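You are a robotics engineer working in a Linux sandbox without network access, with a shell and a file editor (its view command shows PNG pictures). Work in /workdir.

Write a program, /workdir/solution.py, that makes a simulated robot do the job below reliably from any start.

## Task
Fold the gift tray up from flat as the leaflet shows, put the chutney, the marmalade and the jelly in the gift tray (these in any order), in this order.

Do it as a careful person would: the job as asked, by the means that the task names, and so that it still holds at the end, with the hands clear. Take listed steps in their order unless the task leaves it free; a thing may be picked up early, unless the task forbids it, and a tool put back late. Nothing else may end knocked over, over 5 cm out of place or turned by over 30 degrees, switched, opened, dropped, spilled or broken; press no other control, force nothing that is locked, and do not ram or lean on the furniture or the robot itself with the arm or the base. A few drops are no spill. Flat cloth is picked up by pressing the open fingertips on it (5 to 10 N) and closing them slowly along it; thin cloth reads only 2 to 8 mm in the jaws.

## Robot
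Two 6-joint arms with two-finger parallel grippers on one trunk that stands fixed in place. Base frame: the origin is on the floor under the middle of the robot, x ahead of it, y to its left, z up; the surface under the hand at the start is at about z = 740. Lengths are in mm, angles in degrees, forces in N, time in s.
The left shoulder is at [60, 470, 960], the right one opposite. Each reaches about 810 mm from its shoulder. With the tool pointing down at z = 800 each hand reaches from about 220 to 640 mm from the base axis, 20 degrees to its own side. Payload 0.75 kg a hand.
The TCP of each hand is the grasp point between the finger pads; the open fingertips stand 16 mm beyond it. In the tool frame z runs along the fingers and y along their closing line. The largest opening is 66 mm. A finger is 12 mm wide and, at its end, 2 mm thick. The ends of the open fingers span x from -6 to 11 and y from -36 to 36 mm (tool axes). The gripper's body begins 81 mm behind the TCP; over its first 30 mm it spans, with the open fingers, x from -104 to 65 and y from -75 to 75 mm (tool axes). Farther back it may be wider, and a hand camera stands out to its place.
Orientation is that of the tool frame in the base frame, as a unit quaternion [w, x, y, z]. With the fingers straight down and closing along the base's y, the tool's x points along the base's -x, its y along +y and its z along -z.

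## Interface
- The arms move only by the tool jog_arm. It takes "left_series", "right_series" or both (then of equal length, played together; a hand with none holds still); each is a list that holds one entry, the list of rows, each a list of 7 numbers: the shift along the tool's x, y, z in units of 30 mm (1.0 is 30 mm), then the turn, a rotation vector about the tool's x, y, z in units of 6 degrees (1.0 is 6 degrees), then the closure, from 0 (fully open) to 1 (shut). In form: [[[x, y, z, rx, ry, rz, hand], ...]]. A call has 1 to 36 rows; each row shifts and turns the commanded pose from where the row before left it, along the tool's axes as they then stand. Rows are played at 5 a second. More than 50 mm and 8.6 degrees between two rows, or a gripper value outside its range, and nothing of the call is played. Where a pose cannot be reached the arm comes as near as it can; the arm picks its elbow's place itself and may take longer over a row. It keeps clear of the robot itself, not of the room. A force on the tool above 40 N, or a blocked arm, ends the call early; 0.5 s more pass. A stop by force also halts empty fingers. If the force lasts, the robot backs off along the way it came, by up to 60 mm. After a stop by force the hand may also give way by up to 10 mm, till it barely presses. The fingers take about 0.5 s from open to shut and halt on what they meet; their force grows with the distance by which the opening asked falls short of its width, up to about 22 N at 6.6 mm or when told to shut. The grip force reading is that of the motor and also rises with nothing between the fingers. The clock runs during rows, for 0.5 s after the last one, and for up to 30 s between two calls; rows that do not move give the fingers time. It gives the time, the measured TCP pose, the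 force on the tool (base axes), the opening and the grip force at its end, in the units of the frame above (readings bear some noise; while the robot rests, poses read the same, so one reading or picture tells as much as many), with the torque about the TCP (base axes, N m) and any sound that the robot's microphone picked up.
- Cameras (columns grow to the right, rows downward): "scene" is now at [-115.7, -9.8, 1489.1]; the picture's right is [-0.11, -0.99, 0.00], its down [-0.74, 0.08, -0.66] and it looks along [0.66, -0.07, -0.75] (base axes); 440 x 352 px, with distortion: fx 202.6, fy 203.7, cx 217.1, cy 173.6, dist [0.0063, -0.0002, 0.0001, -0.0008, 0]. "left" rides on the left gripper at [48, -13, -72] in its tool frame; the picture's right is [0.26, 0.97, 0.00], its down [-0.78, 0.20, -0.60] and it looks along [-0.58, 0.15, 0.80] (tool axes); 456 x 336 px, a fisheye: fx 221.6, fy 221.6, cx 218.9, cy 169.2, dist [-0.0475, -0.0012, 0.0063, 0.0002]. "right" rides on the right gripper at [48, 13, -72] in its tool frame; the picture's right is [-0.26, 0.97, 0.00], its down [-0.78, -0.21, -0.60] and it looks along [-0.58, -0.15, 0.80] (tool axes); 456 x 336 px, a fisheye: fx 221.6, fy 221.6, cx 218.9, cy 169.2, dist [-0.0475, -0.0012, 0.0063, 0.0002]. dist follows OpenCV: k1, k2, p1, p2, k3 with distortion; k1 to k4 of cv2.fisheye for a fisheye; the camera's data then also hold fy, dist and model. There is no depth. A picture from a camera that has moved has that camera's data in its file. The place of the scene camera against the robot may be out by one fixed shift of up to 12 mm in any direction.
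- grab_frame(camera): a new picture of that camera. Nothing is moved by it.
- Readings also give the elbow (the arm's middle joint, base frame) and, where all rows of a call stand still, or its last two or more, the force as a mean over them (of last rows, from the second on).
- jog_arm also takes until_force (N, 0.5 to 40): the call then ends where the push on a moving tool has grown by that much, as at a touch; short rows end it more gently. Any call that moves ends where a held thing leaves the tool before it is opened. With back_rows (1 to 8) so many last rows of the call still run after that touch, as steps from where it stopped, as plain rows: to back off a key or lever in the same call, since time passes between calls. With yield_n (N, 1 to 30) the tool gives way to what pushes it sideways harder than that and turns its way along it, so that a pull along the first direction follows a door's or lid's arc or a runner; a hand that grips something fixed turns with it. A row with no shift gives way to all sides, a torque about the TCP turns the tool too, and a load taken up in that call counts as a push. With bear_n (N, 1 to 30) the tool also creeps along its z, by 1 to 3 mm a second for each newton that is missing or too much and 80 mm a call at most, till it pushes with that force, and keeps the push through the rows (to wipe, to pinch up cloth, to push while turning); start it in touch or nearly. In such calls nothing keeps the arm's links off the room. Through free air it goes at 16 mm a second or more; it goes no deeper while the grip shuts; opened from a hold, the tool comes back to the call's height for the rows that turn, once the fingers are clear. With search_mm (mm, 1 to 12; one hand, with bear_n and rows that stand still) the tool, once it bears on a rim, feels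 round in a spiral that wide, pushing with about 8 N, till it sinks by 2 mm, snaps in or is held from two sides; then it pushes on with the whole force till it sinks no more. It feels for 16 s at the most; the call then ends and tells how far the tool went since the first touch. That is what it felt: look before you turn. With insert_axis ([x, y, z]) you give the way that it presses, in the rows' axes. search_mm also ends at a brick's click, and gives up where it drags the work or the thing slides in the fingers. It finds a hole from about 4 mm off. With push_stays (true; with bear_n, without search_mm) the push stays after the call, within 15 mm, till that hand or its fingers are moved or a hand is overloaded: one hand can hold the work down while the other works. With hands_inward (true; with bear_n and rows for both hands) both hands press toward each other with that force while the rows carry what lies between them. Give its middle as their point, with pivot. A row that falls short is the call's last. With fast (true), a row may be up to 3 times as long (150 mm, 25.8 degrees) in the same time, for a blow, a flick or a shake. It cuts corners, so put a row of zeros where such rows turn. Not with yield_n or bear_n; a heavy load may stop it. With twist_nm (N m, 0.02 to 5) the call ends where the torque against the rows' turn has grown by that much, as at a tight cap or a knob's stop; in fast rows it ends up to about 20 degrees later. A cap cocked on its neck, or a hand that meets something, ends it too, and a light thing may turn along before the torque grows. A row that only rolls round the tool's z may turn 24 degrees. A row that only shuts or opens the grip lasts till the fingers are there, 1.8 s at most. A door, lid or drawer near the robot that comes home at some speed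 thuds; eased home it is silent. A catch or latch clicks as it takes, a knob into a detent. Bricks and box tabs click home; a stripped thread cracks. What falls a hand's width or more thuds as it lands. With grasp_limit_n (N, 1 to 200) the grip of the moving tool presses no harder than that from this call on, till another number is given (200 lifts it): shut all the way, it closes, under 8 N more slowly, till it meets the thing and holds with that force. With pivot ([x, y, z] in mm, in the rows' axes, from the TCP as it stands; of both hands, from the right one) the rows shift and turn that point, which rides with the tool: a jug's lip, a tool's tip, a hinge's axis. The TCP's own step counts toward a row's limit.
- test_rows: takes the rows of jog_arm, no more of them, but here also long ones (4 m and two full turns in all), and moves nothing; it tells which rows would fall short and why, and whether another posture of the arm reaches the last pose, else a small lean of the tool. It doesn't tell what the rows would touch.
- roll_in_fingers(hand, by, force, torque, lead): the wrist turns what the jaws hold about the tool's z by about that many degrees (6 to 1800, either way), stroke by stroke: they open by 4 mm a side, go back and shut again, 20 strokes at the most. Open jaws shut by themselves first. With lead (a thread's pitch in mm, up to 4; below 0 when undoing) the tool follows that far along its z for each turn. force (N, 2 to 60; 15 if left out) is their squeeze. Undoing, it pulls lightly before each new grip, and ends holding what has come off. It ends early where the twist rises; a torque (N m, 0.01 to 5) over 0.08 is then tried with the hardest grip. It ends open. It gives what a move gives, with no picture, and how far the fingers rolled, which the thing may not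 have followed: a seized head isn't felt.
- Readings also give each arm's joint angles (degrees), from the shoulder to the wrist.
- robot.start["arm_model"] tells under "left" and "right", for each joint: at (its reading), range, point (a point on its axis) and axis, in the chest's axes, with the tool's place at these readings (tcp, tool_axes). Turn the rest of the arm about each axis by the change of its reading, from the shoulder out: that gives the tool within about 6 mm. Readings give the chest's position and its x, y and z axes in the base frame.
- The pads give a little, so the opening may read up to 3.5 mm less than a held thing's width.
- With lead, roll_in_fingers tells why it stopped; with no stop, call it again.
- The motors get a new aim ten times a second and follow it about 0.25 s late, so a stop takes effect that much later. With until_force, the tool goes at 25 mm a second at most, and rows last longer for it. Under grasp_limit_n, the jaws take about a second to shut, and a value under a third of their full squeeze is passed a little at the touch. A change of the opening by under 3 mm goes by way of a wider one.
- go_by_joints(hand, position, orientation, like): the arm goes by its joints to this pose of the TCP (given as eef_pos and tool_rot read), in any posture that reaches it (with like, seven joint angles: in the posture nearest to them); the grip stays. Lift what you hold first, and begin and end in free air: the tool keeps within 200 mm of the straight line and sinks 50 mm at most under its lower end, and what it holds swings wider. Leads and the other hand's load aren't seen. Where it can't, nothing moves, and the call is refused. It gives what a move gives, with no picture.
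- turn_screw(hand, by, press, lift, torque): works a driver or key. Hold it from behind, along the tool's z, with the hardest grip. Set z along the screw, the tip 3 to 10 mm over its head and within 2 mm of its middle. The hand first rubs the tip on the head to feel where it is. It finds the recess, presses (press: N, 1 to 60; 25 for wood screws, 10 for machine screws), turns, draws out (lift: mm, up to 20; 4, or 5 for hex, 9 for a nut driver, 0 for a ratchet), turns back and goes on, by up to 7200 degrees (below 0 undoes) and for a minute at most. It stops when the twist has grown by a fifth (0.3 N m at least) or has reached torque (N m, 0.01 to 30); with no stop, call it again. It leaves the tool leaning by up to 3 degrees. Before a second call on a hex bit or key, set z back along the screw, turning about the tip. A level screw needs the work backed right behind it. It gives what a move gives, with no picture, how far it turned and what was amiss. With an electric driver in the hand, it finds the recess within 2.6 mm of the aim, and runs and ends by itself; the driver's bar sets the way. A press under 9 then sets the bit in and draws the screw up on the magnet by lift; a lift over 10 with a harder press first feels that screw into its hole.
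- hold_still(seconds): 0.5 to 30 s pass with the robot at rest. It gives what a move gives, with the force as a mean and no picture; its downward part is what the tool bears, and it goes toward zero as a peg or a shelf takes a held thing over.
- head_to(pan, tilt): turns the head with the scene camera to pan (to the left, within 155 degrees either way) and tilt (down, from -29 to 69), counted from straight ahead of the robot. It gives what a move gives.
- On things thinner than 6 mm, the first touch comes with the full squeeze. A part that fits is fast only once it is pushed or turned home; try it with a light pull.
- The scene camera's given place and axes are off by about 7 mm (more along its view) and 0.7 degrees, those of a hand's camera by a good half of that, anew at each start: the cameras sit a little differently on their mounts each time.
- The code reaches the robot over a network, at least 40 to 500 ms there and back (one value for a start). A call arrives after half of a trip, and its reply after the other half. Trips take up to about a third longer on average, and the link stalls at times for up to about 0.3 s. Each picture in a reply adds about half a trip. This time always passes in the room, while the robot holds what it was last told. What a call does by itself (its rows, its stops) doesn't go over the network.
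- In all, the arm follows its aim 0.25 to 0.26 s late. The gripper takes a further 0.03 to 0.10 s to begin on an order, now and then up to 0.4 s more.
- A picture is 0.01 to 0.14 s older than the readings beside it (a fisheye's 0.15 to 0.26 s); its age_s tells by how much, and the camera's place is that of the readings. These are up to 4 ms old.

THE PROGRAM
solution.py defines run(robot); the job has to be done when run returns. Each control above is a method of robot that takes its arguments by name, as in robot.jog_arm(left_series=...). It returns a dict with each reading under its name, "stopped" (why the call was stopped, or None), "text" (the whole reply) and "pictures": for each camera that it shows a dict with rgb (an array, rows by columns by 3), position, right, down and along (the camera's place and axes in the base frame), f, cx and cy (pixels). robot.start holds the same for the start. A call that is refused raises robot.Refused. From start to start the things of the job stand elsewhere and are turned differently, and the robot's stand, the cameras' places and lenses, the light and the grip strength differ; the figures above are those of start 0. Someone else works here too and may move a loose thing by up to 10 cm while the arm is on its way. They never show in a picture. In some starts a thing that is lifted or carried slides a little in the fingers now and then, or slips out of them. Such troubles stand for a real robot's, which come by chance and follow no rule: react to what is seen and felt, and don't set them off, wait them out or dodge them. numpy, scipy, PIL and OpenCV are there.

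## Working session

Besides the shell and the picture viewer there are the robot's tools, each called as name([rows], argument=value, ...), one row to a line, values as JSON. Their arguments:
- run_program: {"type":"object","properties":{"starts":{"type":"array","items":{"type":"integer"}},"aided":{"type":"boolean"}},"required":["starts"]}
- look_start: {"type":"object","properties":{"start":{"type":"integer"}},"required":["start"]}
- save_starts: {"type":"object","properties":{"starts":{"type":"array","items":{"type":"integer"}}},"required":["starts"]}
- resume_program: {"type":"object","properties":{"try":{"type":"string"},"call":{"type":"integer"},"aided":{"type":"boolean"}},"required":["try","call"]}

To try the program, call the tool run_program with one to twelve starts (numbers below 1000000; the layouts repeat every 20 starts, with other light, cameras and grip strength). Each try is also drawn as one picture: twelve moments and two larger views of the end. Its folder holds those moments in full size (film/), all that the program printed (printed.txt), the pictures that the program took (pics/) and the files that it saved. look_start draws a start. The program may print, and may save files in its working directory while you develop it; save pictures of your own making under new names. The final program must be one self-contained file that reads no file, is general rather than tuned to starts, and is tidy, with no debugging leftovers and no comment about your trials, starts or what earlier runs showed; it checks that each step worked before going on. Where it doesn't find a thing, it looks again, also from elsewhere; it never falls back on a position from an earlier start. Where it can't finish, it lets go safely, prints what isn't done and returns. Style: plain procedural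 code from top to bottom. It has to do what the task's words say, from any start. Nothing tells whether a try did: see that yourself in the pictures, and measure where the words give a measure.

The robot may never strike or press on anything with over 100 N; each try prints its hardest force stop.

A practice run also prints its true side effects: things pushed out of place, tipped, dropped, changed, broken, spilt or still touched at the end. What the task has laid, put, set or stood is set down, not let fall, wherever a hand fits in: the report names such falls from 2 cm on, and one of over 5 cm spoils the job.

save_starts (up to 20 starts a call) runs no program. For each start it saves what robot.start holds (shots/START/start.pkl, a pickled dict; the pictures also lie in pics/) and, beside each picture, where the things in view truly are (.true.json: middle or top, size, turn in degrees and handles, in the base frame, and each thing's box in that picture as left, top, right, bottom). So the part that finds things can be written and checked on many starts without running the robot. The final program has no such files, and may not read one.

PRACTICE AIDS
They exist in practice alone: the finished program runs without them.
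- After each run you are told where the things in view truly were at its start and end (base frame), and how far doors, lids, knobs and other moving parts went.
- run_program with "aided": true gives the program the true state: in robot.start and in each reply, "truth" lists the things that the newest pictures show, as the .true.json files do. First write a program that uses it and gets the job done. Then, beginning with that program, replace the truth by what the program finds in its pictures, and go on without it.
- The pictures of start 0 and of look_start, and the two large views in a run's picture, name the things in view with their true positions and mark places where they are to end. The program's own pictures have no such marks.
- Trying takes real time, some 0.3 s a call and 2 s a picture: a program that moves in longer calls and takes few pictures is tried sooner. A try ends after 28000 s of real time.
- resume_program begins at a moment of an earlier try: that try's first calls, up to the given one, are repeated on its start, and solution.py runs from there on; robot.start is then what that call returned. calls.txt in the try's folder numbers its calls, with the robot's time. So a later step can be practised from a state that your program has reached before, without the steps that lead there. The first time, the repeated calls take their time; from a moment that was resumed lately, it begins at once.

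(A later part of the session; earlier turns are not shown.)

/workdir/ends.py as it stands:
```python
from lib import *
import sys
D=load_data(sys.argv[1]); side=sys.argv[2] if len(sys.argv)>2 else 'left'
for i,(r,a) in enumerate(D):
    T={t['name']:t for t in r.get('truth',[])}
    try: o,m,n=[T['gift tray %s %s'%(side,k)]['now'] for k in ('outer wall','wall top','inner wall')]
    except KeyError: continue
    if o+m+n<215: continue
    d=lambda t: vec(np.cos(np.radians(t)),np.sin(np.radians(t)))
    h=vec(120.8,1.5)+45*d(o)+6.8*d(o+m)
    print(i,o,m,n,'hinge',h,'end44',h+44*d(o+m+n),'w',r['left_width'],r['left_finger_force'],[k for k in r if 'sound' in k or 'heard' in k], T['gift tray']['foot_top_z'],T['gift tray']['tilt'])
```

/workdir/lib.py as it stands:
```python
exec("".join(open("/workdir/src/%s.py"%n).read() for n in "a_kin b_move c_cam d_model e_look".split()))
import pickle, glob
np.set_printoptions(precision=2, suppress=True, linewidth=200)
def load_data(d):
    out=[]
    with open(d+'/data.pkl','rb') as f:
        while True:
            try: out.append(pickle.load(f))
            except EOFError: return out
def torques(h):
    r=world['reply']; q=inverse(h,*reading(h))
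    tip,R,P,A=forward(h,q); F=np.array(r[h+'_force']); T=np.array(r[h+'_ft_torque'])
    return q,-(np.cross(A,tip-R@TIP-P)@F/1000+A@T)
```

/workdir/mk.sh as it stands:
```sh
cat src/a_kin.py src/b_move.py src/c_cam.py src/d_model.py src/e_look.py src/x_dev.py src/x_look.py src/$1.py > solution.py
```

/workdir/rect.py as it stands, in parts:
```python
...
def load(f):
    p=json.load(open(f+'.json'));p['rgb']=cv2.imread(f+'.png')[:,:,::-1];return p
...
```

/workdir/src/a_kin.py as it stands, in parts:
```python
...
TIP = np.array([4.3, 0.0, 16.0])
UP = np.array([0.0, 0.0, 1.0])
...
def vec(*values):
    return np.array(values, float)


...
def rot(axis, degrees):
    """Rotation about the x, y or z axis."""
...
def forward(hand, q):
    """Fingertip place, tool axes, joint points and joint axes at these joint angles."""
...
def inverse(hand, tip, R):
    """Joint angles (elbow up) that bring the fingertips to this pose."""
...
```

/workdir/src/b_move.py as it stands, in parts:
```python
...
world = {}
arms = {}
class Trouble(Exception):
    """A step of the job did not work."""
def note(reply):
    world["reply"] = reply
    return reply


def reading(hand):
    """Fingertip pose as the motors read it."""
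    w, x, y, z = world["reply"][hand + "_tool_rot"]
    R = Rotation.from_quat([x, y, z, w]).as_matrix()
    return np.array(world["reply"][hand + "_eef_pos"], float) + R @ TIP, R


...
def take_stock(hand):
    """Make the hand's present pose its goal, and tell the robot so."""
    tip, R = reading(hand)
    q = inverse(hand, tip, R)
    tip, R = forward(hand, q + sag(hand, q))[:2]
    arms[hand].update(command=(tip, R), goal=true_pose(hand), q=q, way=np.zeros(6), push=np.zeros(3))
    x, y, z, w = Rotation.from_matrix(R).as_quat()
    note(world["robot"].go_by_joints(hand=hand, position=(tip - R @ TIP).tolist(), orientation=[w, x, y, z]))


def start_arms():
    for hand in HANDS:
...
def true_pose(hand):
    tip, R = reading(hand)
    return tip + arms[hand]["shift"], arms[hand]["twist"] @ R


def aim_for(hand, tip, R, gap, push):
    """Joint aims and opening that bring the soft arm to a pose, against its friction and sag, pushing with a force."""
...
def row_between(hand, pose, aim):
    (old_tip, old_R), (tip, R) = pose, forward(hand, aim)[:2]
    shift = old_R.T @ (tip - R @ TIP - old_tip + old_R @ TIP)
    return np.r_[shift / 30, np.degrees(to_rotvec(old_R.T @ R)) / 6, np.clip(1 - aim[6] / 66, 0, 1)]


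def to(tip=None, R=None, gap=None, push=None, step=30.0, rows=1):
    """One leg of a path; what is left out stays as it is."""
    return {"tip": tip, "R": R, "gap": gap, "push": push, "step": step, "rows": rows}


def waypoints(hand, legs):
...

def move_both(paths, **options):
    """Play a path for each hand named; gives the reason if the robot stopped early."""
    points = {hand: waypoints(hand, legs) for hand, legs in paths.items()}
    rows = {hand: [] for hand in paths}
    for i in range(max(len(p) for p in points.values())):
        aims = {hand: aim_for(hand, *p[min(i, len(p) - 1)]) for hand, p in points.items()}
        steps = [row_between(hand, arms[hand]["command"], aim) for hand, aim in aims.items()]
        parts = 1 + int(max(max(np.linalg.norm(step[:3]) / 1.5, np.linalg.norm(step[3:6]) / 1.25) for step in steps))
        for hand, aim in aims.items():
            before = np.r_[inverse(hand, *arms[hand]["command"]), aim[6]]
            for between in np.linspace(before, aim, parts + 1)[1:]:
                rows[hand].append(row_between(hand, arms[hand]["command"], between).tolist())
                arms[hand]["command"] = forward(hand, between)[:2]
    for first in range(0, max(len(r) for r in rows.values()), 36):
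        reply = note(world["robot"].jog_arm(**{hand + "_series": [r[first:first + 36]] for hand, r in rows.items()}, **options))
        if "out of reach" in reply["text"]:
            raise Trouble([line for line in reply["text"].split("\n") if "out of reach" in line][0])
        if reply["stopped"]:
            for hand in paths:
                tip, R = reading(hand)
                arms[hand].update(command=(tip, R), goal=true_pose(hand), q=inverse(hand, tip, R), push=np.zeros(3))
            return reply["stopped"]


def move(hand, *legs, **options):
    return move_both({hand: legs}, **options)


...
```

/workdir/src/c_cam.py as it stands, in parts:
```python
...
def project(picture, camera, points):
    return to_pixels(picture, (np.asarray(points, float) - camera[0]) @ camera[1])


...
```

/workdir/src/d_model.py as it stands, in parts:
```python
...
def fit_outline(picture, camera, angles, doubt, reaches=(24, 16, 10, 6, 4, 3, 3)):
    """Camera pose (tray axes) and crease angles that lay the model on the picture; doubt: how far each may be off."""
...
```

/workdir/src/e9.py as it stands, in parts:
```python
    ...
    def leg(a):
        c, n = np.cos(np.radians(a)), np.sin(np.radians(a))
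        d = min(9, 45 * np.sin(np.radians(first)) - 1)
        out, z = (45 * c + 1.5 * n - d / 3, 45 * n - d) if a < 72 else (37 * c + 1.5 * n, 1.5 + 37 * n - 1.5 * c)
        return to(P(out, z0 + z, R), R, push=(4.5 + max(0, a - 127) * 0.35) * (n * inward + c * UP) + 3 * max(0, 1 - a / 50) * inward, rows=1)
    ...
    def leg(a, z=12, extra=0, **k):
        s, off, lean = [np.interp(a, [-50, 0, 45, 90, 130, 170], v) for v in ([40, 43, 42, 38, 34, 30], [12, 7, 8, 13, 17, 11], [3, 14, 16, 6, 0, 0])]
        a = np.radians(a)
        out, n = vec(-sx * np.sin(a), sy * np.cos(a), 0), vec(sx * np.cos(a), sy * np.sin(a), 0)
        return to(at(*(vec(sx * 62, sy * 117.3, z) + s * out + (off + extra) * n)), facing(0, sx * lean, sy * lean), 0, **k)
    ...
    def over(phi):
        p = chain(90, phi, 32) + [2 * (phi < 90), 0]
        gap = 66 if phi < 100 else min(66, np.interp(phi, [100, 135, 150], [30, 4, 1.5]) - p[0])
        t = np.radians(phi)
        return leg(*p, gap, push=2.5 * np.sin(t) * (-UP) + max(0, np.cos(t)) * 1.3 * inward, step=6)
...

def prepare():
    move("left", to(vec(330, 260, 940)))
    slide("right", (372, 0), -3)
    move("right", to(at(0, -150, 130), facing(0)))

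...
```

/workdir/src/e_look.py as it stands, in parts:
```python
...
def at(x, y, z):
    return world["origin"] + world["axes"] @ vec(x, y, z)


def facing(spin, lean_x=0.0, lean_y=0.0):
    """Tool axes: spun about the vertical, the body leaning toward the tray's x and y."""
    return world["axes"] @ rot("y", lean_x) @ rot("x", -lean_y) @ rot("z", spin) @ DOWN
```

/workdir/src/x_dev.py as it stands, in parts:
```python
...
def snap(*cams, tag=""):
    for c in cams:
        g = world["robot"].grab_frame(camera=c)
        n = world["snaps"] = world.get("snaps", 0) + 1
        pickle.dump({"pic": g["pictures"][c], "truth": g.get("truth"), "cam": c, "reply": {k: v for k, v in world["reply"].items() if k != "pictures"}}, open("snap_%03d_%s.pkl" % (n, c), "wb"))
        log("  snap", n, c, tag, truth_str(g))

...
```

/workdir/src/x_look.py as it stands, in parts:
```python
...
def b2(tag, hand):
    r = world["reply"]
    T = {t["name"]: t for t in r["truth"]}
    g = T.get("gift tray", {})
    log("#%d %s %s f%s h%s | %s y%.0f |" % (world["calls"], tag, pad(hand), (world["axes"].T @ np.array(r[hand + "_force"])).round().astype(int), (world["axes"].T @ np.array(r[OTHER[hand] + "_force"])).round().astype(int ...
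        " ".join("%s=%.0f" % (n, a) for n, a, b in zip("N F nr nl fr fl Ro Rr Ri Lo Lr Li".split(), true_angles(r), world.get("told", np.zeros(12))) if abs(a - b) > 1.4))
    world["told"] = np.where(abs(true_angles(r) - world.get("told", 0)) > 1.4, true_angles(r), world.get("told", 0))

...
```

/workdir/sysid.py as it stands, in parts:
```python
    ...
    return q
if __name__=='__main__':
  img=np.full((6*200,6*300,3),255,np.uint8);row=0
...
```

resume_program(try="023_start7", call=123, aided=true)

```text
start 7: the program ran to its end; ended at 275 s after 20 calls; force stops 0; side effects: none; picture: runs/024_start7/film.png
truly, at the start (base frame, mm): gift tray middle [373.0, -82.0, 741.0], turned -87.0 degrees; chutney middle [445.0, 258.0, 771.0], turned -23.0 degrees; gift tray inside top [377.0, -82.0, 743.0], turned -87.0 degrees; marmalade middle [546.0, -201.0, 771.0], turned 76.0 degrees; jelly middle [421.0, -435.0, 771.0], turned 110.0 degrees; gift tray right inner wall middle [384.0, -276.0, 741.0], turned to -0.0 degrees (shut 90.0, open 0.0); gift tray right wall top middle [383.0, -251.0, 741.0], turned to -0.0 degrees (shut 90.0, open 0.0); gift tray right back ear middle [461.0, -220.0, 741.0], turned to -0.0 degrees (shut 90.0, open 0.0); gift tray right outer wall middle [381.0, -225.0, 741.0], turned to 0.0 degrees (shut 90.0, open 0.0); gift tray left wall top middle [362.0, 87.0, 741.0], turned to -0.0 degrees (shut 90.0, open 0.0); gift tray left inner wall middle [361.0, 113.0, 741.0], turned to -0.0 degrees (shut 90.0, open 0.0); gift tray left outer wall middle [364.0, 61.0, 741.0], turned to 0.0 degrees (shut 90.0, open 0.0); gift tray left front ear middle [284.0, 56.0, 741.0], turned to -0.0 degrees (shut 90.0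, open 0.0); gift tray right front ear middle [301.0, -229.0, 741.0], turned to 0.0 degrees (shut 90.0, open 0.0); gift tray left back ear middle [444.0, 66.0, 741.0], turned to 0.0 degrees (shut 90.0, open 0.0); gift tray front wall middle [291.0, -87.0, 741.0], turned to -0.0 degrees (shut 90.0, open 0.0)
truly, at the end (base frame, mm): gift tray middle [372.0, -27.0, 741.0], turned -89.0 degrees; chutney middle [445.0, 258.0, 771.0], turned -23.0 degrees; gift tray inside top [376.0, -27.0, 743.0], turned -89.0 degrees; marmalade middle [546.0, -201.0, 771.0], turned 76.0 degrees; jelly middle [421.0, -435.0, 771.0], turned 110.0 degrees; gift tray left inner wall middle [370.0, 114.0, 803.0], turned to 43.6 degrees (shut 90.0, open 0.0); gift tray left wall top middle [369.0, 123.0, 780.0], turned to 21.4 degrees (shut 90.0, open 0.0); gift tray left outer wall middle [370.0, 108.0, 759.0], turned to 51.1 degrees (shut 90.0, open 0.0); gift tray right back ear middle [450.0, -165.0, 761.0], turned to -31.5 degrees (shut 90.0, open 0.0); gift tray left back ear middle [407.0, 92.0, 766.0], turned to 86.4 degrees (shut 90.0, open 0.0); gift tray left front ear middle [334.0, 90.0, 766.0], turned to 87.6 degrees (shut 90.0, open 0.0); gift tray right outer wall middle [375.0, -171.0, 742.0], turned to 0.9 degrees (shut 90.0, open 0.0); gift tray right wall top middle [376.0, -197.0, 742.0], turned to 0.1 degrees (shut 90.0, open 0.0); gift tray right front ear middle [300.0, -168.0, 761.0], turned to -33.6 degrees (shut 90.0, open 0.0); gift tray right inner wall middle [376.0, -222.0, 743.0], turned to 0.1 degrees (shut 90.0, open 0.0); gift tray back wall middle [435.0, -26.0, 764.0], turned to 82.0 degrees (shut 90.0, open 0.0)
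truly, parts that move: gift tray right inner wall turns from 90 (shut) to 0 (open) degrees: -0 at the start, -0 to 0.1 on the way, 0.1 at the end; gift tray right wall top turns from 90 (shut) to 0 (open) degrees: -0 at the start, -0 to 0.1 on the way, 0.1 at the end; gift tray right back ear turns from 90 (shut) to 0 (open) degrees: -0 at the start, -33.7 to -0 on the way, -31.5 at the end; gift tray right outer wall turns from 90 (shut) to 0 (open) degrees: 0 at the start, 0 to 1.5 on the way, 0.9 at the end; gift tray left wall top turns from 90 (shut) to 0 (open) degrees: -0 at the start, -0 to 79.6 on the way, 21.4 at the end; gift tray left inner wall turns from 90 (shut) to 0 (open) degrees: -0 at the start, -0 to 79.8 on the way, 43.6 at the end; gift tray left outer wall turns from 90 (shut) to 0 (open) degrees: 0 at the start, 0 to 91.9 on the way, 51.1 at the end; gift tray left front ear turns from 90 (shut) to 0 (open) degrees: -0 at the start, -0 to 103.1 on the way, 87.6 at the end
```

```bash
cd /workdir; d=$(ls -d runs/* | tail -1); grep -v "snap\|look" $d/log.txt | sed 's/ h\[[-0-9 ]*\]//' | cut -c1-200; python3 ends.py $d
```

```text
== stage 6 call 123
#105 up 40 [ -0.9 192.2  58.5] f[ 0  3 -5] | [370 -11 741] y2 | Lo=40 Lr=5 Li=4
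#106 up 70 [ -1.2 149.8  84.8] f[-6  6  2] | [370 -11 741] y2 | Lo=65 Lr=10 Li=9
#107 up 90 [ -1.3 115.9  88.5] f[-5  7  1] | [370 -11 741] y2 | fl=89 Lo=88 Lr=8
#108 over 60 w66 [ 1.2 89.7 72.3] f[-4  8  4] | [370 -11 741] y2 | nl=103 fl=100 Lo=92 Lr=40 Li=13
#109 over 90 w66 [ 1.3 81.6 55. ] f[-5  7  4] | [370 -12 741] y2 | Lr=70
#110 over 110 w59 [ 1.8 80.9 45. ] f[-6  8  7] | [370 -12 741] y2 | F=82 fl=101 Lr=73 Li=27
#111 tuck w46.4 g0 [ 2.5 79.2 31.4] f[-5  7  5] | [370 -12 741] y2 | nl=96 fl=96 Lr=80 Li=41
#112 tuck w43.0 g13 [ 1.8 78.3 20. ] f[-3  4  6] | [370 -12 741] y2 | F=83 nl=89 fl=89 Lo=85 Li=47
   !! 113 ['stopped in row 4 (left hand): the held thing left the tool; the commanded pose is now the measured one']
#113 tuck w37.2 g10 [ 0.8 87.5  7.8] f[-1  2  0] | [370 -12 742] y2 | fl=87 Lo=77 Lr=30 Li=54
#114 tuck w34.1 g32 [ 3.  90.1 12.7] f[ 5 -7 -6] | [370 -11 744] y2 | F=82 Lr=4 Li=78
#115 tuck w34.0 g31 [ 3.  92.3 12.6] f[ 6 -9 -7] | [370 -11 744] y2 | Lo=74
#116 shut w34.0 [ 3.9 94.5 13.1] f[ 6 -7 -4] | [371 -11 744] y1 | Lo=72 Lr=7
#117 open [ 3.9 94.5 13.4] f[ 6 -7 -5] | [371 -11 745] y1 | Ro=2
#118 clear [  3.8  81.  125.2] f[ 1 -1 -4] | [372 -27 741] y1 | fr=-32 Lo=51 Lr=21 Li=44
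== stage 7 call 141
== stage 8 call 143
```

```bash
cd /workdir; python3 - <<'E'
s=open('src/e9.py').read()
a=s.index("    a0 = 23\n"); b=s.index("def prepare")
new='''    a0 = 23
    for a1 in (60, 95):
        move(hand, *[over(a) for a in np.linspace(a0, a1, 5)[1:]]); b2("over %d w%.0f" % (a1, world["reply"][hand + "_width"]), hand); a0 = a1
    def tell(t): b2("%s w%.1f g%.0f" % (t, world["reply"][hand + "_width"], world["reply"][hand + "_finger_force"]), hand)
    move(hand, leg(-38, 31, 50, -3 * UP, rows=4)); tell("down")
    move(hand, leg(-28.5, 29, 30, -4 * UP + 3 * inward, rows=5)); tell("narrow")
    move(hand, leg(-28.5, 15, 30, -4 * UP + 3 * inward, step=4)); tell("down")
    move(hand, leg(-28.5, 4, 30, -1 * UP + 4 * inward, step=4), to(rows=1)); tell("down")
    move(hand, leg(-4, 5, 0, 1 * inward, rows=4), to(rows=2)); tell("shut")
    move(hand, to(gap=30, push=0 * UP, rows=4)); tell("open")
    move(hand, to(at(0, sy * 118, 110), gap=66, step=12), to(rows=2)); b2("clear", hand); snap(hand, "scene")

'''
s=s[:a]+new+s[b:]
open('src/e9.py','w').write(s)
E
sh mk.sh e9
```

```text
(no output)
```

resume_program(try="023_start7", call=123, aided=true)

```text
start 7: the program ran to its end; ended at 272 s after 18 calls; force stops 0; side effects: none; picture: runs/025_start7/film.png
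truly, at the start (base frame, mm): gift tray middle [373.0, -82.0, 741.0], turned -87.0 degrees; chutney middle [445.0, 258.0, 771.0], turned -23.0 degrees; gift tray inside top [377.0, -82.0, 743.0], turned -87.0 degrees; marmalade middle [546.0, -201.0, 771.0], turned 76.0 degrees; jelly middle [421.0, -435.0, 771.0], turned 110.0 degrees; gift tray right inner wall middle [384.0, -276.0, 741.0], turned to -0.0 degrees (shut 90.0, open 0.0); gift tray right wall top middle [383.0, -251.0, 741.0], turned to -0.0 degrees (shut 90.0, open 0.0); gift tray right back ear middle [461.0, -220.0, 741.0], turned to -0.0 degrees (shut 90.0, open 0.0); gift tray right outer wall middle [381.0, -225.0, 741.0], turned to 0.0 degrees (shut 90.0, open 0.0); gift tray left wall top middle [362.0, 87.0, 741.0], turned to -0.0 degrees (shut 90.0, open 0.0); gift tray left inner wall middle [361.0, 113.0, 741.0], turned to -0.0 degrees (shut 90.0, open 0.0); gift tray left outer wall middle [364.0, 61.0, 741.0], turned to 0.0 degrees (shut 90.0, open 0.0); gift tray left front ear middle [284.0, 56.0, 741.0], turned to -0.0 degrees (shut 90.0, open 0.0); gift tray right front ear middle [301.0, -229.0, 741.0], turned to 0.0 degrees (shut 90.0, open 0.0); gift tray left back ear middle [444.0, 66.0, 741.0], turned to 0.0 degrees (shut 90.0, open 0.0); gift tray front wall middle [291.0, -87.0, 741.0], turned to -0.0 degrees (shut 90.0, open 0.0)
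truly, at the end (base frame, mm): gift tray middle [370.0, -7.0, 741.0], turned -89.0 degrees; chutney middle [445.0, 258.0, 771.0], turned -23.0 degrees; gift tray inside top [374.0, -7.0, 743.0], turned -89.0 degrees; marmalade middle [546.0, -201.0, 771.0], turned 76.0 degrees; jelly middle [421.0, -435.0, 771.0], turned 110.0 degrees; gift tray left inner wall middle [367.0, 123.0, 795.0], turned to 57.1 degrees (shut 90.0, open 0.0); gift tray left wall top middle [367.0, 142.0, 780.0], turned to 40.3 degrees (shut 90.0, open 0.0); gift tray left back ear middle [404.0, 113.0, 766.0], turned to 86.6 degrees (shut 90.0, open 0.0); gift tray left outer wall middle [367.0, 128.0, 759.0], turned to 51.3 degrees (shut 90.0, open 0.0); gift tray left front ear middle [331.0, 111.0, 766.0], turned to 87.4 degrees (shut 90.0, open 0.0); gift tray right back ear middle [449.0, -144.0, 761.0], turned to -32.3 degrees (shut 90.0, open 0.0); gift tray right outer wall middle [374.0, -150.0, 742.0], turned to 1.0 degrees (shut 90.0, open 0.0); gift tray right wall top middle [375.0, -176.0, 742.0], turned to 0.1 degrees (shut 90.0, open 0.0); gift tray right inner wall middle [375.0, -202.0, 743.0], turned to 0.0 degrees (shut 90.0, open 0.0); gift tray right front ear middle [298.0, -147.0, 761.0], turned to -33.6 degrees (shut 90.0, open 0.0); gift tray back wall middle [433.0, -5.0, 764.0], turned to 82.1 degrees (shut 90.0, open 0.0)
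truly, parts that move: gift tray right inner wall turns from 90 (shut) to 0 (open) degrees: -0 at the start, -0 to -0 on the way, 0 at the end; gift tray right wall top turns from 90 (shut) to 0 (open) degrees: -0 at the start, -0 to 0.1 on the way, 0.1 at the end; gift tray right back ear turns from 90 (shut) to 0 (open) degrees: -0 at the start, -32.3 to -0 on the way, -32.3 at the end; gift tray right outer wall turns from 90 (shut) to 0 (open) degrees: 0 at the start, 0 to 1.1 on the way, 1 at the end; gift tray left wall top turns from 90 (shut) to 0 (open) degrees: -0 at the start, -0 to 80 on the way, 40.3 at the end; gift tray left inner wall turns from 90 (shut) to 0 (open) degrees: -0 at the start, -0 to 109.3 on the way, 57.1 at the end; gift tray left outer wall turns from 90 (shut) to 0 (open) degrees: 0 at the start, 0 to 91.9 on the way, 51.3 at the end; gift tray left front ear turns from 90 (shut) to 0 (open) degrees: -0 at the start, -0 to 103.4 on the way, 87.4 at the end
```

```bash
cd /workdir; d=$(ls -d runs/* | tail -1); grep -v "snap\|look" $d/log.txt | sed 's/ h\[[-0-9 ]*\]//' | cut -c1-200; python3 ends.py $d
```

```text
== stage 6 call 123
#105 up 40 [ -1.1 192.2  58.7] f[ 0  3 -5] | [370 -11 741] y2 | Lo=41 Lr=5 Li=4
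#106 up 70 [ -1.3 150.1  85. ] f[-6  7  3] | [370 -11 741] y2 | Lo=65 Lr=10 Li=9
#107 up 90 [ -1.3 117.2  88.7] f[-6  8  0] | [370 -11 741] y2 | fl=89 Lo=87 Lr=8
#108 over 60 w66 [ 1.3 91.1 72.6] f[-4  7  4] | [370 -11 741] y2 | nl=103 fl=100 Lo=92 Lr=39 Li=13
#109 over 95 w66 [ 1.6 82.3 51.6] f[-6  8  5] | [370 -11 741] y2 | Lr=71 Li=17
#110 down w50.4 g0 [ 3.  79.  34.5] f[-5  7  5] | [370 -11 741] y2 | F=82 nl=100 Lr=67 Li=51
   !! 111 ['stopped in row 5 (left hand): the held thing left the tool; the commanded pose is now the measured one']
#111 narrow w33.4 g1 [ 2.7 88.1 31. ] f[-1  1  2] | [370 -12 741] y2 | nl=91 fl=92 Lo=89 Lr=76 Li=56
#112 down w30.1 g2 [ 1.9 81.6 24.8] f[2 1 5] | [371 -21 741] y2 | nl=89 fl=89 Li=65
#113 down w30.4 g3 [ 1.3 77.6 17.5] f[-4  8  6] | [371 -24 741] y2 | F=83 nl=92 fl=92 Lr=80 Li=67
#114 shut w8.5 g33 [-1.7 97.4 16.7] f[  5 -10  -2] | [365 -25 742] y1 | nl=90 fl=90 Lr=71 Li=109
#115 open w29.8 g0 [ 2.1 95.3 16.6] f[ 3 -6 -2] | [370  -8 741] y1 | Lo=87 Lr=65 Li=87
#116 clear [  4.1  82.3 121. ] f[ 1 -1 -5] | [370  -7 741] y1 | nl=87 fl=87 Lo=51 Lr=40 Li=57
== stage 7 call 139
== stage 8 call 141
7 88.9 76.0 55.7 hinge [115.1   48.26] end44 [81.69 19.63] w 33.4 0.8 [] [740.0, 743.0] 0
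8 88.4 77.2 64.7 hinge [115.47  48.17] end44 [87.36 14.32] w 30.1 1.6 [] [740.0, 743.0] 0
9 89.8 80.0 67.1 hinge [114.26  47.7 ] end44 [90.24 10.84] w 30.4 2.8 [] [740.0, 743.0] 0
10 89.9 70.9 109.3 hinge [114.46  48.74] end44 [114.53   4.74] w 8.5 32.6 [] [740.0, 744.0] 0
11 87.0 64.6 87.2 hinge [117.17  49.67] end44 [94.38 12.04] w 29.8 0.4 [] [740.0, 743.0] 0
```

```bash
cd /workdir; python3 - <<'E'
s=open('src/b_move.py').read()
a=s.index("def move_both"); b=s.index("def move(hand")
new='''def command(hand, pose):
    """Tell the robot the hand's commanded pose outright."""
    tip, R = pose
    x, y, z, w = Rotation.from_matrix(R).as_quat()
    note(world["robot"].go_by_joints(hand=hand, position=(tip - R @ TIP).tolist(), orientation=[w, x, y, z]))


def move_both(paths, **options):
    """Play a path for each hand named; gives the reason if the robot stopped early."""
    points = {hand: waypoints(hand, legs) for hand, legs in paths.items()}
    rows, poses = {hand: [] for hand in paths}, {hand: [] for hand in paths}
    for i in range(max(len(p) for p in points.values())):
        aims = {hand: aim_for(hand, *p[min(i, len(p) - 1)]) for hand, p in points.items()}
        steps = [row_between(hand, arms[hand]["command"], aim) for hand, aim in aims.items()]
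        parts = 1 + int(max(max(np.linalg.norm(step[:3]) / 1.5, np.linalg.norm(step[3:6]) / 1.25) for step in steps))
        for hand, aim in aims.items():
            before = np.r_[inverse(hand, *arms[hand]["command"]), aim[6]]
            for between in np.linspace(before, aim, parts + 1)[1:]:
                rows[hand].append(row_between(hand, arms[hand]["command"], between).tolist())
                arms[hand]["command"] = forward(hand, between)[:2]
                poses[hand].append(arms[hand]["command"])
    done = 0
    while done < max(len(r) for r in rows.values()):
        reply = note(world["robot"].jog_arm(**{hand + "_series": [r[done:done + 36]] for hand, r in rows.items()}, **options))
        if "out of reach" in reply["text"]:
            raise Trouble([line for line in reply["text"].split("\\n") if "out of reach" in line][0])
        if not reply["stopped"]:
            done += 36
        elif "left the tool" in reply["stopped"]:
            done += int(re.search(r"stopped in row (\\d+)", reply["text"])[1])
            for hand in paths:
                command(hand, poses[hand][done - 1])
        else:
            for hand in paths:
                tip, R = reading(hand)
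                arms[hand].update(command=(tip, R), goal=true_pose(hand), q=inverse(hand, tip, R), push=np.zeros(3))
            return reply["stopped"]


def jaws(hand, gap, **options):
    arms[hand]["gap"] = gap
    return note(world["robot"].jog_arm(**{hand + "_series": [[[0, 0, 0, 0, 0, 0, 1 - gap / 66]]]}, **options))


'''
s=s[:a]+new+s[b:]
s=s.replace('''    x, y, z, w = Rotation.from_matrix(R).as_quat()
    note(world["robot"].go_by_joints(hand=hand, position=(tip - R @ TIP).tolist(), orientation=[w, x, y, z]))


def start_arms''','''    command(hand, (tip, R))


def start_arms''')
open('src/b_move.py','w').write(s)
s=open('src/a_kin.py').read()
if 'import re' not in s: s="import re\n\n"+s
open('src/a_kin.py','w').write(s)
s=open('src/e9.py').read()
a=s.index('    move(hand, leg(-28.5, 29'); b=s.index("    move(hand, to(at(0, sy * 118, 110), gap=66")
new='''    move(hand, leg(-32, 27, 34, -4 * UP, rows=4), leg(-21, 24, 22, -5 * UP, rows=3)); tell("narrow")
    move(hand, leg(-21, 17, 22, -9 * UP, rows=4)); tell("press")
    move(hand, leg(-28, 15, 30, -6 * UP, rows=2), leg(-28, 4, 30, -6 * UP, step=4), to(rows=1)); tell("down")
    move(hand, leg(-21, 5, 23, 0 * UP, rows=2), leg(-15, 5, 17, 0 * UP, rows=2)); tell("close")
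    for g in (13.5, 10, 6.5):
        if "click" in world["reply"]["text"]: break
        jaws(hand, g); tell("close")
    jaws(hand, 30); tell("open")
'''
s=s[:a]+new+s[b:]
open('src/e9.py','w').write(s)
E
sh mk.sh e9
```

```text
(no output)
```

resume_program(try="023_start7", call=123, aided=true)

```text
start 7: the program ran to its end; ended at 276 s after 23 calls; force stops 0; side effects: none; picture: runs/026_start7/film.png
truly, at the start (base frame, mm): gift tray middle [373.0, -82.0, 741.0], turned -87.0 degrees; chutney middle [445.0, 258.0, 771.0], turned -23.0 degrees; gift tray inside top [377.0, -82.0, 743.0], turned -87.0 degrees; marmalade middle [546.0, -201.0, 771.0], turned 76.0 degrees; jelly middle [421.0, -435.0, 771.0], turned 110.0 degrees; gift tray right inner wall middle [384.0, -276.0, 741.0], turned to -0.0 degrees (shut 90.0, open 0.0); gift tray right wall top middle [383.0, -251.0, 741.0], turned to -0.0 degrees (shut 90.0, open 0.0); gift tray right back ear middle [461.0, -220.0, 741.0], turned to -0.0 degrees (shut 90.0, open 0.0); gift tray right outer wall middle [381.0, -225.0, 741.0], turned to 0.0 degrees (shut 90.0, open 0.0); gift tray left wall top middle [362.0, 87.0, 741.0], turned to -0.0 degrees (shut 90.0, open 0.0); gift tray left inner wall middle [361.0, 113.0, 741.0], turned to -0.0 degrees (shut 90.0, open 0.0); gift tray left outer wall middle [364.0, 61.0, 741.0], turned to 0.0 degrees (shut 90.0, open 0.0); gift tray left front ear middle [284.0, 56.0, 741.0], turned to -0.0 degrees (shut 90.0, open 0.0); gift tray right front ear middle [301.0, -229.0, 741.0], turned to 0.0 degrees (shut 90.0, open 0.0); gift tray left back ear middle [444.0, 66.0, 741.0], turned to 0.0 degrees (shut 90.0, open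 0.0); gift tray front wall middle [291.0, -87.0, 741.0], turned to -0.0 degrees (shut 90.0, open 0.0)
truly, at the end (base frame, mm): gift tray middle [372.0, -1.0, 741.0], turned -89.0 degrees; chutney middle [445.0, 258.0, 771.0], turned -23.0 degrees; gift tray inside top [376.0, -1.0, 743.0], turned -89.0 degrees; marmalade middle [546.0, -201.0, 771.0], turned 76.0 degrees; jelly middle [421.0, -435.0, 771.0], turned 110.0 degrees; gift tray left inner wall middle [369.0, 128.0, 793.0], turned to 60.9 degrees (shut 90.0, open 0.0); gift tray left outer wall middle [368.0, 134.0, 759.0], turned to 51.0 degrees (shut 90.0, open 0.0); gift tray left back ear middle [406.0, 119.0, 766.0], turned to 86.6 degrees (shut 90.0, open 0.0); gift tray left front ear middle [333.0, 117.0, 766.0], turned to 87.5 degrees (shut 90.0, open 0.0); gift tray right back ear middle [451.0, -138.0, 761.0], turned to -32.4 degrees (shut 90.0, open 0.0); gift tray right outer wall middle [375.0, -144.0, 742.0], turned to 1.1 degrees (shut 90.0, open 0.0); gift tray right wall top middle [376.0, -170.0, 742.0], turned to -0.0 degrees (shut 90.0, open 0.0); gift tray right inner wall middle [377.0, -195.0, 743.0], turned to -0.0 degrees (shut 90.0, open 0.0); gift tray right front ear middle [300.0, -141.0, 761.0], turned to -33.6 degrees (shut 90.0, open 0.0); gift tray back wall middle [434.0, 1.0, 764.0], turned to 82.0 degrees (shut 90.0, open 0.0); gift tray front wall middle [310.0, -2.0, 764.0], turned to 82.7 degrees (shut 90.0, open 0.0)
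truly, parts that move: gift tray right inner wall turns from 90 (shut) to 0 (open) degrees: -0 at the start, -0 to -0 on the way, -0 at the end; gift tray right wall top turns from 90 (shut) to 0 (open) degrees: -0 at the start, -0 to -0 on the way, -0 at the end; gift tray right back ear turns from 90 (shut) to 0 (open) degrees: -0 at the start, -32.4 to -0 on the way, -32.4 at the end; gift tray right outer wall turns from 90 (shut) to 0 (open) degrees: 0 at the start, 0 to 1.1 on the way, 1.1 at the end; gift tray left wall top turns from 90 (shut) to 0 (open) degrees: -0 at the start, -0 to 80.2 on the way, 41.7 at the end; gift tray left inner wall turns from 90 (shut) to 0 (open) degrees: -0 at the start, -0 to 110.7 on the way, 60.9 at the end; gift tray left outer wall turns from 90 (shut) to 0 (open) degrees: 0 at the start, 0 to 92 on the way, 51 at the end; gift tray left front ear turns from 90 (shut) to 0 (open) degrees: -0 at the start, -0 to 103.6 on the way, 87.5 at the end
```

```bash
cd /workdir; d=$(ls -d runs/* | tail -1); grep -v "snap\|look" $d/log.txt | sed 's/ h\[[-0-9 ]*\]//' | cut -c1-200|tail -n +6; python3 ends.py $d
```

```text
#109 over 95 w66 [ 1.5 82.2 52.1] f[-5  8  5] | [370 -11 741] y2 | Lr=72 Li=16
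#110 down w49.6 g0 [ 3.  79.3 34.7] f[-5  6  6] | [370 -11 741] y2 | F=82 nl=100 Lr=66 Li=52
   !! 111 ['stopped in row 7 (left hand): the held thing left the tool; the commanded pose is now the measured one']
#112 narrow w20.6 g1 [  2.5 100.7  25.4] f[ 6 -6  1] | [370 -11 741] y2 | nl=89 fl=89 Lo=88 Lr=80 Li=77
#113 press w22.3 g1 [ -1.8 103.3  10. ] f[-3  2  5] | [369 -10 741] y2 | Lr=78 Li=89
#114 down w29.8 g0 [-2.3 93.1  5. ] f[-8  9 12] | [370  -9 741] y2 | Lr=72 Li=79
   !! 115 ['stopped in row 4 (left hand): the held thing left the tool; the commanded pose is now the measured one']
#116 close w17.5 g1 [ -0.5 103.9   6.2] f[ 2 -3  0] | [371 -10 741] y2 | Lr=68 Li=101
#117 close w13.8 g2 [  1.1 107.7   5.6] f[ 6 -8  0] | [372 -10 741] y2 | Lo=89 Li=106
#118 close w10.4 g3 [  0.9 110.4   5.6] f[ 1 -2  0] | [372 -11 742] y2 | Li=110
#119 close w8.6 g12 [  1.  111.2   5.7] f[ 4 -5  0] | [372 -11 742] y2 | 
#120 open w29.9 g0 [  1.1 100.1   5.8] f[ 3 -5 -4] | [372  -2 742] y2 | Lo=87 Lr=60 Li=88
#121 clear [  1.3  85.2 110.9] f[ 0  0 -5] | [372  -1 741] y1 | nl=88 fl=87 Lo=51 Lr=42 Li=61
== stage 7 call 144
== stage 8 call 146
7 88.2 78.4 70.6 hinge [115.6   48.05] end44 [91.76 11.07] w 25.4 1.6 [] [740.0, 743.0] 0
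8 88.0 80.2 76.7 hinge [115.71  47.86] end44 [97.05  8.02] w 20.6 1.1 [] [740.0, 743.0] 0
9 88.6 78.5 89.2 hinge [115.27  48.  ] end44 [104.85   5.26] w 22.3 1.4 [] [740.0, 743.0] 0
10 87.2 71.9 79.4 hinge [116.65  48.87] end44 [93.66 11.36] w 29.8 0.2 [] [740.0, 743.0] 0
11 89.2 68.4 104.2 hinge [115.14  49.09] end44 [108.87   5.54] w 17.5 0.4 [] [740.0, 743.0] 0
12 88.8 68.1 100.7 hinge [115.49  49.16] end44 [106.04   6.18] w 17.5 1.3 [] [740.0, 743.0] 0
13 89.4 67.3 106.3 hinge [115.03  49.19] end44 [109.66   5.52] w 13.8 2.1 [] [740.0, 743.0] 0
14 89.9 68.8 109.6 hinge [114.54  48.97] end44 [113.24   4.99] w 10.4 2.9 [] [740.0, 743.0] 0
15 90.0 69.3 110.7 hinge [114.44  48.9 ] end44 [114.44   4.9 ] w 8.6 12.5 [] [740.0, 743.0] 0
16 86.7 60.5 88.2 hinge [117.67  50.11] end44 [92.69 13.89] w 29.9 0.3 [] [740.0, 743.0] 0
```

```bash
cd /workdir; python3 - <<'E'
s=open('src/e9.py').read()
a=s.index('    a0 = 23\n'); b=s.index("    move(hand, to(at(0, sy * 118, 110), gap=66")
new='''    def tell(t): b2("%s w%.1f g%.0f" % (t, world["reply"][hand + "_width"], world["reply"][hand + "_finger_force"]), hand)
    move(hand, leg(-20, 72, 66, 2 * inward, step=6), leg(-18, 55, 66, 2 * inward - 5 * UP, step=5)); tell("over")
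    move(hand, leg(-17, 44, 66, -9 * UP, step=4)); tell("rim")
    move(hand, leg(-9, 43, 66, -9 * UP, step=3), to(rows=2)); tell("drag")
    move(hand, leg(-20, 58, 66, 0 * UP, step=6), leg(-38, 50, 66, -2 * UP, step=6)); tell("out")
    move(hand, leg(-38, 31, 50, -3 * UP, rows=4)); tell("down")
    move(hand, leg(-32, 27, 34, -4 * UP, rows=4), leg(-26, 24, 27, -4 * UP, rows=2)); tell("narrow")
    move(hand, leg(-26, 6, 27, -4 * UP, step=4), to(rows=1)); tell("down")
    move(hand, leg(-21, 6, 22, 0 * UP, rows=1), leg(-16, 6, 17, 0 * UP, rows=1)); tell("close")
    for g in (13.5, 10, 6.5):
        if "click" in world["reply"]["text"]: break
        jaws(hand, g); tell("close")
    jaws(hand, 18); tell("open")
    jaws(hand, 30); tell("open")
    move(hand, leg(-20, 60, 30, step=12), leg(-4, 60, 0, rows=3), leg(-4, 45, 0, -8 * UP, step=4), to(rows=2)); tell("seat")
    move(hand, leg(-4, 70, 0))
'''
s=s[:a]+new+s[b:]
open('src/e9.py','w').write(s)
E
sh mk.sh e9
```

```text
(no output)
```

resume_program(try="023_start7", call=123, aided=true)

```text
start 7: the program ran to its end; ended at 283 s after 26 calls; force stops 0; side effects: none; picture: runs/027_start7/film.png
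truly, at the start (base frame, mm): gift tray middle [373.0, -82.0, 741.0], turned -87.0 degrees; chutney middle [445.0, 258.0, 771.0], turned -23.0 degrees; gift tray inside top [377.0, -82.0, 743.0], turned -87.0 degrees; marmalade middle [546.0, -201.0, 771.0], turned 76.0 degrees; jelly middle [421.0, -435.0, 771.0], turned 110.0 degrees; gift tray right inner wall middle [384.0, -276.0, 741.0], turned to -0.0 degrees (shut 90.0, open 0.0); gift tray right wall top middle [383.0, -251.0, 741.0], turned to -0.0 degrees (shut 90.0, open 0.0); gift tray right back ear middle [461.0, -220.0, 741.0], turned to -0.0 degrees (shut 90.0, open 0.0); gift tray right outer wall middle [381.0, -225.0, 741.0], turned to 0.0 degrees (shut 90.0, open 0.0); gift tray left wall top middle [362.0, 87.0, 741.0], turned to -0.0 degrees (shut 90.0, open 0.0); gift tray left inner wall middle [361.0, 113.0, 741.0], turned to -0.0 degrees (shut 90.0, open 0.0); gift tray left outer wall middle [364.0, 61.0, 741.0], turned to 0.0 degrees (shut 90.0, open 0.0); gift tray left front ear middle [284.0, 56.0, 741.0], turned to -0.0 degrees (shut 90.0, open 0.0); gift tray right front ear middle [301.0, -229.0, 741.0], turned to 0.0 degrees (shut 90.0, open 0.0); gift tray left back ear middle [444.0, 66.0, 741.0], turned to 0.0 degrees (shut 90.0, open 0.0); gift tray front wall middle [291.0, -87.0, 741.0], turned to -0.0 degrees (shut 90.0, open 0.0)
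truly, at the end (base frame, mm): gift tray middle [371.0, -13.0, 741.0], turned -89.0 degrees; chutney middle [445.0, 258.0, 771.0], turned -23.0 degrees; gift tray inside top [375.0, -13.0, 743.0], turned -89.0 degrees; marmalade middle [546.0, -201.0, 771.0], turned 76.0 degrees; jelly middle [421.0, -435.0, 771.0], turned 110.0 degrees; gift tray left inner wall middle [368.0, 114.0, 789.0], turned to 63.0 degrees (shut 90.0, open 0.0); gift tray left wall top middle [368.0, 136.0, 780.0], turned to 49.5 degrees (shut 90.0, open 0.0); gift tray left outer wall middle [368.0, 122.0, 759.0], turned to 51.1 degrees (shut 90.0, open 0.0); gift tray left back ear middle [405.0, 107.0, 766.0], turned to 86.6 degrees (shut 90.0, open 0.0); gift tray left front ear middle [332.0, 104.0, 766.0], turned to 89.5 degrees (shut 90.0, open 0.0); gift tray right back ear middle [450.0, -150.0, 761.0], turned to -32.4 degrees (shut 90.0, open 0.0); gift tray right outer wall middle [374.0, -156.0, 742.0], turned to 0.6 degrees (shut 90.0, open 0.0); gift tray right wall top middle [375.0, -182.0, 742.0], turned to -0.0 degrees (shut 90.0, open 0.0); gift tray right front ear middle [298.0, -153.0, 761.0], turned to -33.6 degrees (shut 90.0, open 0.0); gift tray right inner wall middle [375.0, -207.0, 742.0], turned to 0.0 degrees (shut 90.0, open 0.0); gift tray back wall middle [433.0, -11.0, 764.0], turned to 82.0 degrees (shut 90.0, open 0.0)
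truly, parts that move: gift tray right inner wall turns from 90 (shut) to 0 (open) degrees: -0 at the start, -0 to -0 on the way, 0 at the end; gift tray right wall top turns from 90 (shut) to 0 (open) degrees: -0 at the start, -0 to -0 on the way, -0 at the end; gift tray right back ear turns from 90 (shut) to 0 (open) degrees: -0 at the start, -32.4 to -0 on the way, -32.4 at the end; gift tray right outer wall turns from 90 (shut) to 0 (open) degrees: 0 at the start, 0 to 1.1 on the way, 0.6 at the end; gift tray left wall top turns from 90 (shut) to 0 (open) degrees: -0 at the start, -0 to 90.3 on the way, 49.5 at the end; gift tray left inner wall turns from 90 (shut) to 0 (open) degrees: -0 at the start, -0 to 109.6 on the way, 63 at the end; gift tray left outer wall turns from 90 (shut) to 0 (open) degrees: 0 at the start, 0 to 90.6 on the way, 51.1 at the end; gift tray left front ear turns from 90 (shut) to 0 (open) degrees: -0 at the start, -0 to 92.9 on the way, 89.5 at the end
```

```bash
cd /workdir; d=$(ls -d runs/* | tail -1); grep -v "snap\|look" $d/log.txt | sed 's/ h\[[-0-9 ]*\]//' | cut -c1-200|tail -n +4; python3 ends.py $d
```

```text
#107 up 90 [ -1.1 116.5  88.7] f[-6  8  1] | [370 -11 741] y2 | fl=89 Lo=87
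#108 over w65.9 g1 [-0.6 97.2 55.6] f[1 0 6] | [370 -11 741] y2 | fl=91 Lr=72 Li=11
#109 rim w66.0 g1 [-0.4 99.7 42.6] f[ 0 -3  8] | [370 -11 741] y2 | F=82 fl=88 Lo=85 Lr=76 Li=48
#110 drag w66.0 g0 [ -2.7 103.1  45.3] f[  6 -11   2] | [370 -11 741] y2 | Li=45
#111 out w65.8 g0 [ 2.  85.5 50.7] f[-4  7  4] | [370 -11 741] y2 | fl=90 Lo=89 Lr=63 Li=32
#112 down w50.4 g0 [ 2.4 80.7 31.7] f[-5  6  5] | [370 -11 741] y2 | Lo=87 Lr=79 Li=45
   !! 113 ['stopped in row 6 (left hand): the held thing left the tool; the commanded pose is now the measured one']
#114 narrow w26.6 g1 [ 1.6 94.1 24. ] f[ 2 -2  6] | [370 -11 741] y2 | F=84 nl=92 fl=92 Lo=90 Lr=87 Li=60
#115 down w26.4 g0 [-1.6 96.9  5.4] f[-6  5  9] | [370 -11 741] y2 | N=84 nl=89 fl=89 Lr=90 Li=71
#116 close w17.9 g4 [  0.2 102.7   5.8] f[ 4 -6  1] | [370 -11 742] y1 | Lr=78 Li=90
#117 close w14.8 g6 [  0.6 105.6   5.6] f[ 4 -4  0] | [370 -11 742] y1 | Lr=73 Li=100
#118 close w11.0 g4 [  1.2 108.2   5.7] f[ 3 -4  0] | [371 -12 742] y1 | Lr=70 Li=108
#119 close w8.6 g12 [  1.3 109.8   5.7] f[ 2 -4  0] | [371 -13 742] y1 | Li=110
#120 open w17.8 g0 [  1.3 105.    5.8] f[ 3 -5 -2] | [371 -12 741] y1 | Li=108
#121 open w29.8 g0 [ 1.5 98.5  6. ] f[ 3 -4 -1] | [371 -12 741] y1 | 
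#122 seat w0.0 g25 [  0.1 116.8  50.3] f[ 0  0 21] | [371 -13 741] y1 | fl=91
#124 clear [  1.6  85.  110.5] f[ 0 -1 -4] | [371 -13 741] y1 | N=83 F=82 fl=87 Lo=51 Lr=50 Li=63
== stage 7 call 147
== stage 8 call 149
9 90.1 84.3 60.4 hinge [113.95  47.16] end44 [88.59 11.21] w 26.8 1.3 [] [740.0, 743.0] 0
10 89.5 87.1 59.7 hinge [114.4  46.9] end44 [89.99 10.3 ] w 26.6 0.8 [] [740.0, 743.0] 0
11 88.5 90.3 70.6 hinge [115.18  46.63] end44 [99.7   5.44] w 26.4 0.1 [] [740.0, 743.0] 0
12 88.6 77.8 90.4 hinge [115.29  48.09] end44 [105.24   5.25] w 17.9 3.8 [] [740.0, 743.0] 0
13 89.0 72.6 99.5 hinge [115.13  48.64] end44 [108.33   5.17] w 14.8 5.6 [] [740.0, 743.0] 0
14 89.7 69.9 107.5 hinge [114.66  48.87] end44 [112.44   4.93] w 11.0 4.0 [] [740.0, 743.0] 0
15 89.9 70.5 109.6 hinge [114.47  48.78] end44 [114.47   4.78] w 8.6 11.8 [] [740.0, 743.0] 0
16 89.7 69.8 108.1 hinge [114.67  48.88] end44 [112.82   4.92] w 17.8 0.0 [] [740.0, 743.0] 0
17 89.7 69.8 108.1 hinge [114.67  48.88] end44 [112.82   4.92] w 29.8 0.0 [] [740.0, 743.0] 0
18 90.6 68.7 109.0 hinge [113.97  48.9 ] end44 [112.66   4.92] w 0.0 25.0 [] [740.0, 743.0] 0
```

```bash
cd /workdir; cat > ortho.py <<'E'
from lib import *
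import sys
def load_snap(f):
    S=pickle.load(open(f,'rb')); world['reply']=S['reply']
    T={t['name']:t for t in S['truth']}; g=T['gift tray']
    o=vec(g['centre'][0],g['centre'][1],740); A=rot('z',g['yaw']%180-90)
    tip,R=reading(S['cam'])
    cam=(A.T@(tip+R@S['mount'][0]-o),A.T@R@S['mount'][1])
    return S,cam
if __name__=='__main__':
    out=[]
    for f in sys.argv[1:]:
        S,cam=load_snap(f)
        F=fit_outline(S['pic'],cam,S['angles'],np.r_[10,10,8,3,3,3,np.zeros(12)])
        print(f,F['camera'][0],F['good'],F['share'])
        sy=np.sign(F['camera'][0][1])
        X,Y=np.meshgrid(np.arange(-70,70,.25),np.arange(95,230,.25))
        px=project(S['pic'],F['camera'],np.stack([X,sy*Y,0*X+3],-1))
        im=cv2.remap(S['pic']['rgb'],px[...,0].astype('f'),px[...,1].astype('f'),cv2.INTER_CUBIC)[...,::-1].copy()
        for y in range(100,230,10):
            cv2.line(im,(270,(y-95)*4),(290,(y-95)*4),(255,0,0)); cv2.putText(im,str(y),(292,(y-95)*4+4),0,0.35,(255,0,0))
        for x in range(-60,61,10): cv2.line(im,((x+70)*4,0),((x+70)*4,15),(255,0,0));cv2.line(im,((x+70)*4,520),((x+70)*4,540),(255,0,0))
        out.append(im)
    cv2.imwrite('v/a.png',np.hstack(out))
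E
python3 ortho.py runs/022_start7/snap_015_left.pkl runs/022_start7/snap_016_left.pkl runs/022_start7/snap_017_left.pkl
```

```text
runs/022_start7/snap_015_left.pkl [-31.8  132.36 187.29] 84 0.7777777777777778
runs/022_start7/snap_016_left.pkl [-49.91 135.12 179.57] 81 0.6923076923076923
runs/022_start7/snap_017_left.pkl [-51.25 187.62 154.66] 59 0.6781609195402298
```

View /workdir/v/a.png

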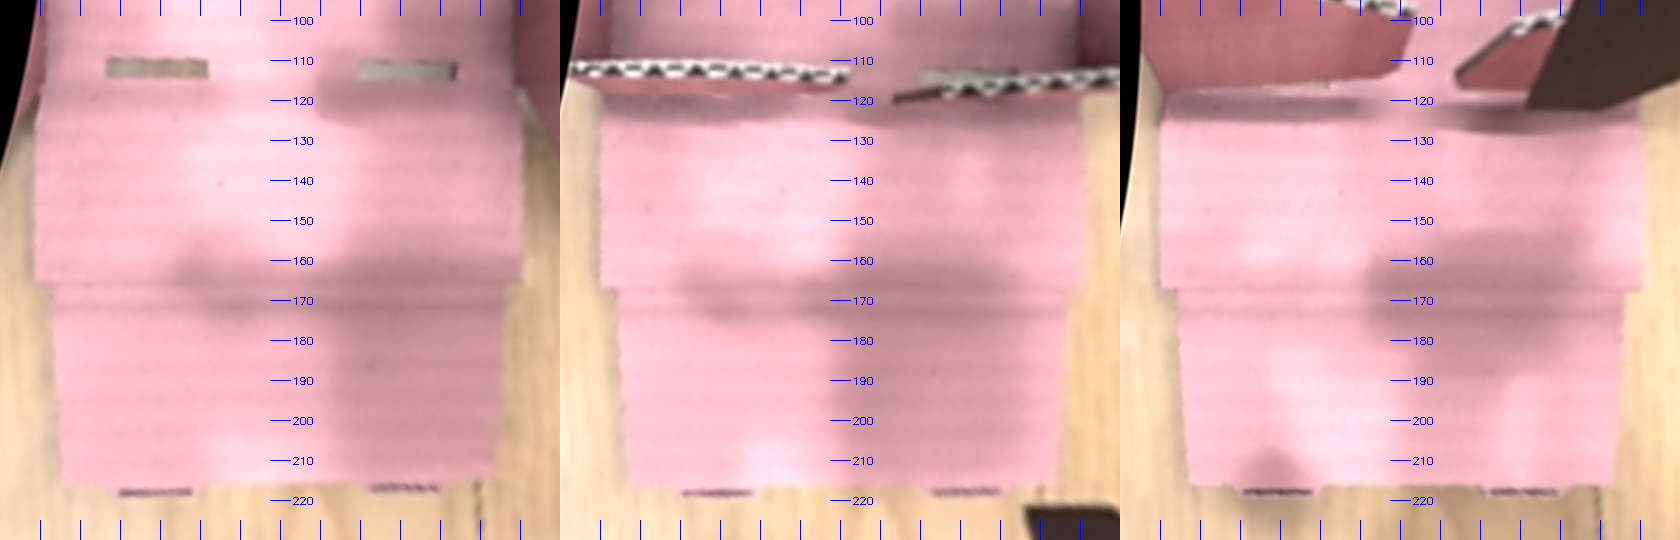

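```bash
cd /workdir; python3 - <<'E'
s=open('src/e9.py').read()
a=s.index('    move(hand, leg(-17, 44, 66'); b=s.index("    move(hand, to(at(0, sy * 118, 110), gap=66")
new='''    move(hand, leg(-38, 50, 66, -2 * UP, step=6)); tell("out")
    move(hand, leg(-38, 31, 50, -3 * UP, rows=4)); tell("down")
    move(hand, leg(-32, 27, 34, -4 * UP, rows=4), leg(-26, 24, 27, -4 * UP, rows=2)); tell("narrow")
    move(hand, leg(-26, 11, 27, -3 * UP, step=4), to(rows=1)); tell("down")
    move(hand, leg(-21, 10, 22, 0 * UP, rows=1), leg(-13, 10, 17, 0 * UP, rows=1)); tell("close")
    jaws(hand, 6.5); tell("close")
    move(hand, leg(-6.5, 3, 6.5, -12 * UP, rows=4), to(rows=2)); tell("push")
    move(hand, to(R=facing(0, 0, -10 * sy), rows=4), to(rows=2)); tell("rock")
    move(hand, to(push=0 * UP, rows=2))
    jaws(hand, 30); tell("open")
    move(hand, leg(-20, 60, 30, step=12), leg(-4, 60, 0, rows=3), leg(-4, 45, 0, -8 * UP, step=4), to(rows=2)); tell("seat")
    move(hand, leg(-4, 70, 0))
'''
s=s[:a]+new+s[b:]
open('src/e9.py','w').write(s)
E
sh mk.sh e9
```

```text
(no output)
```

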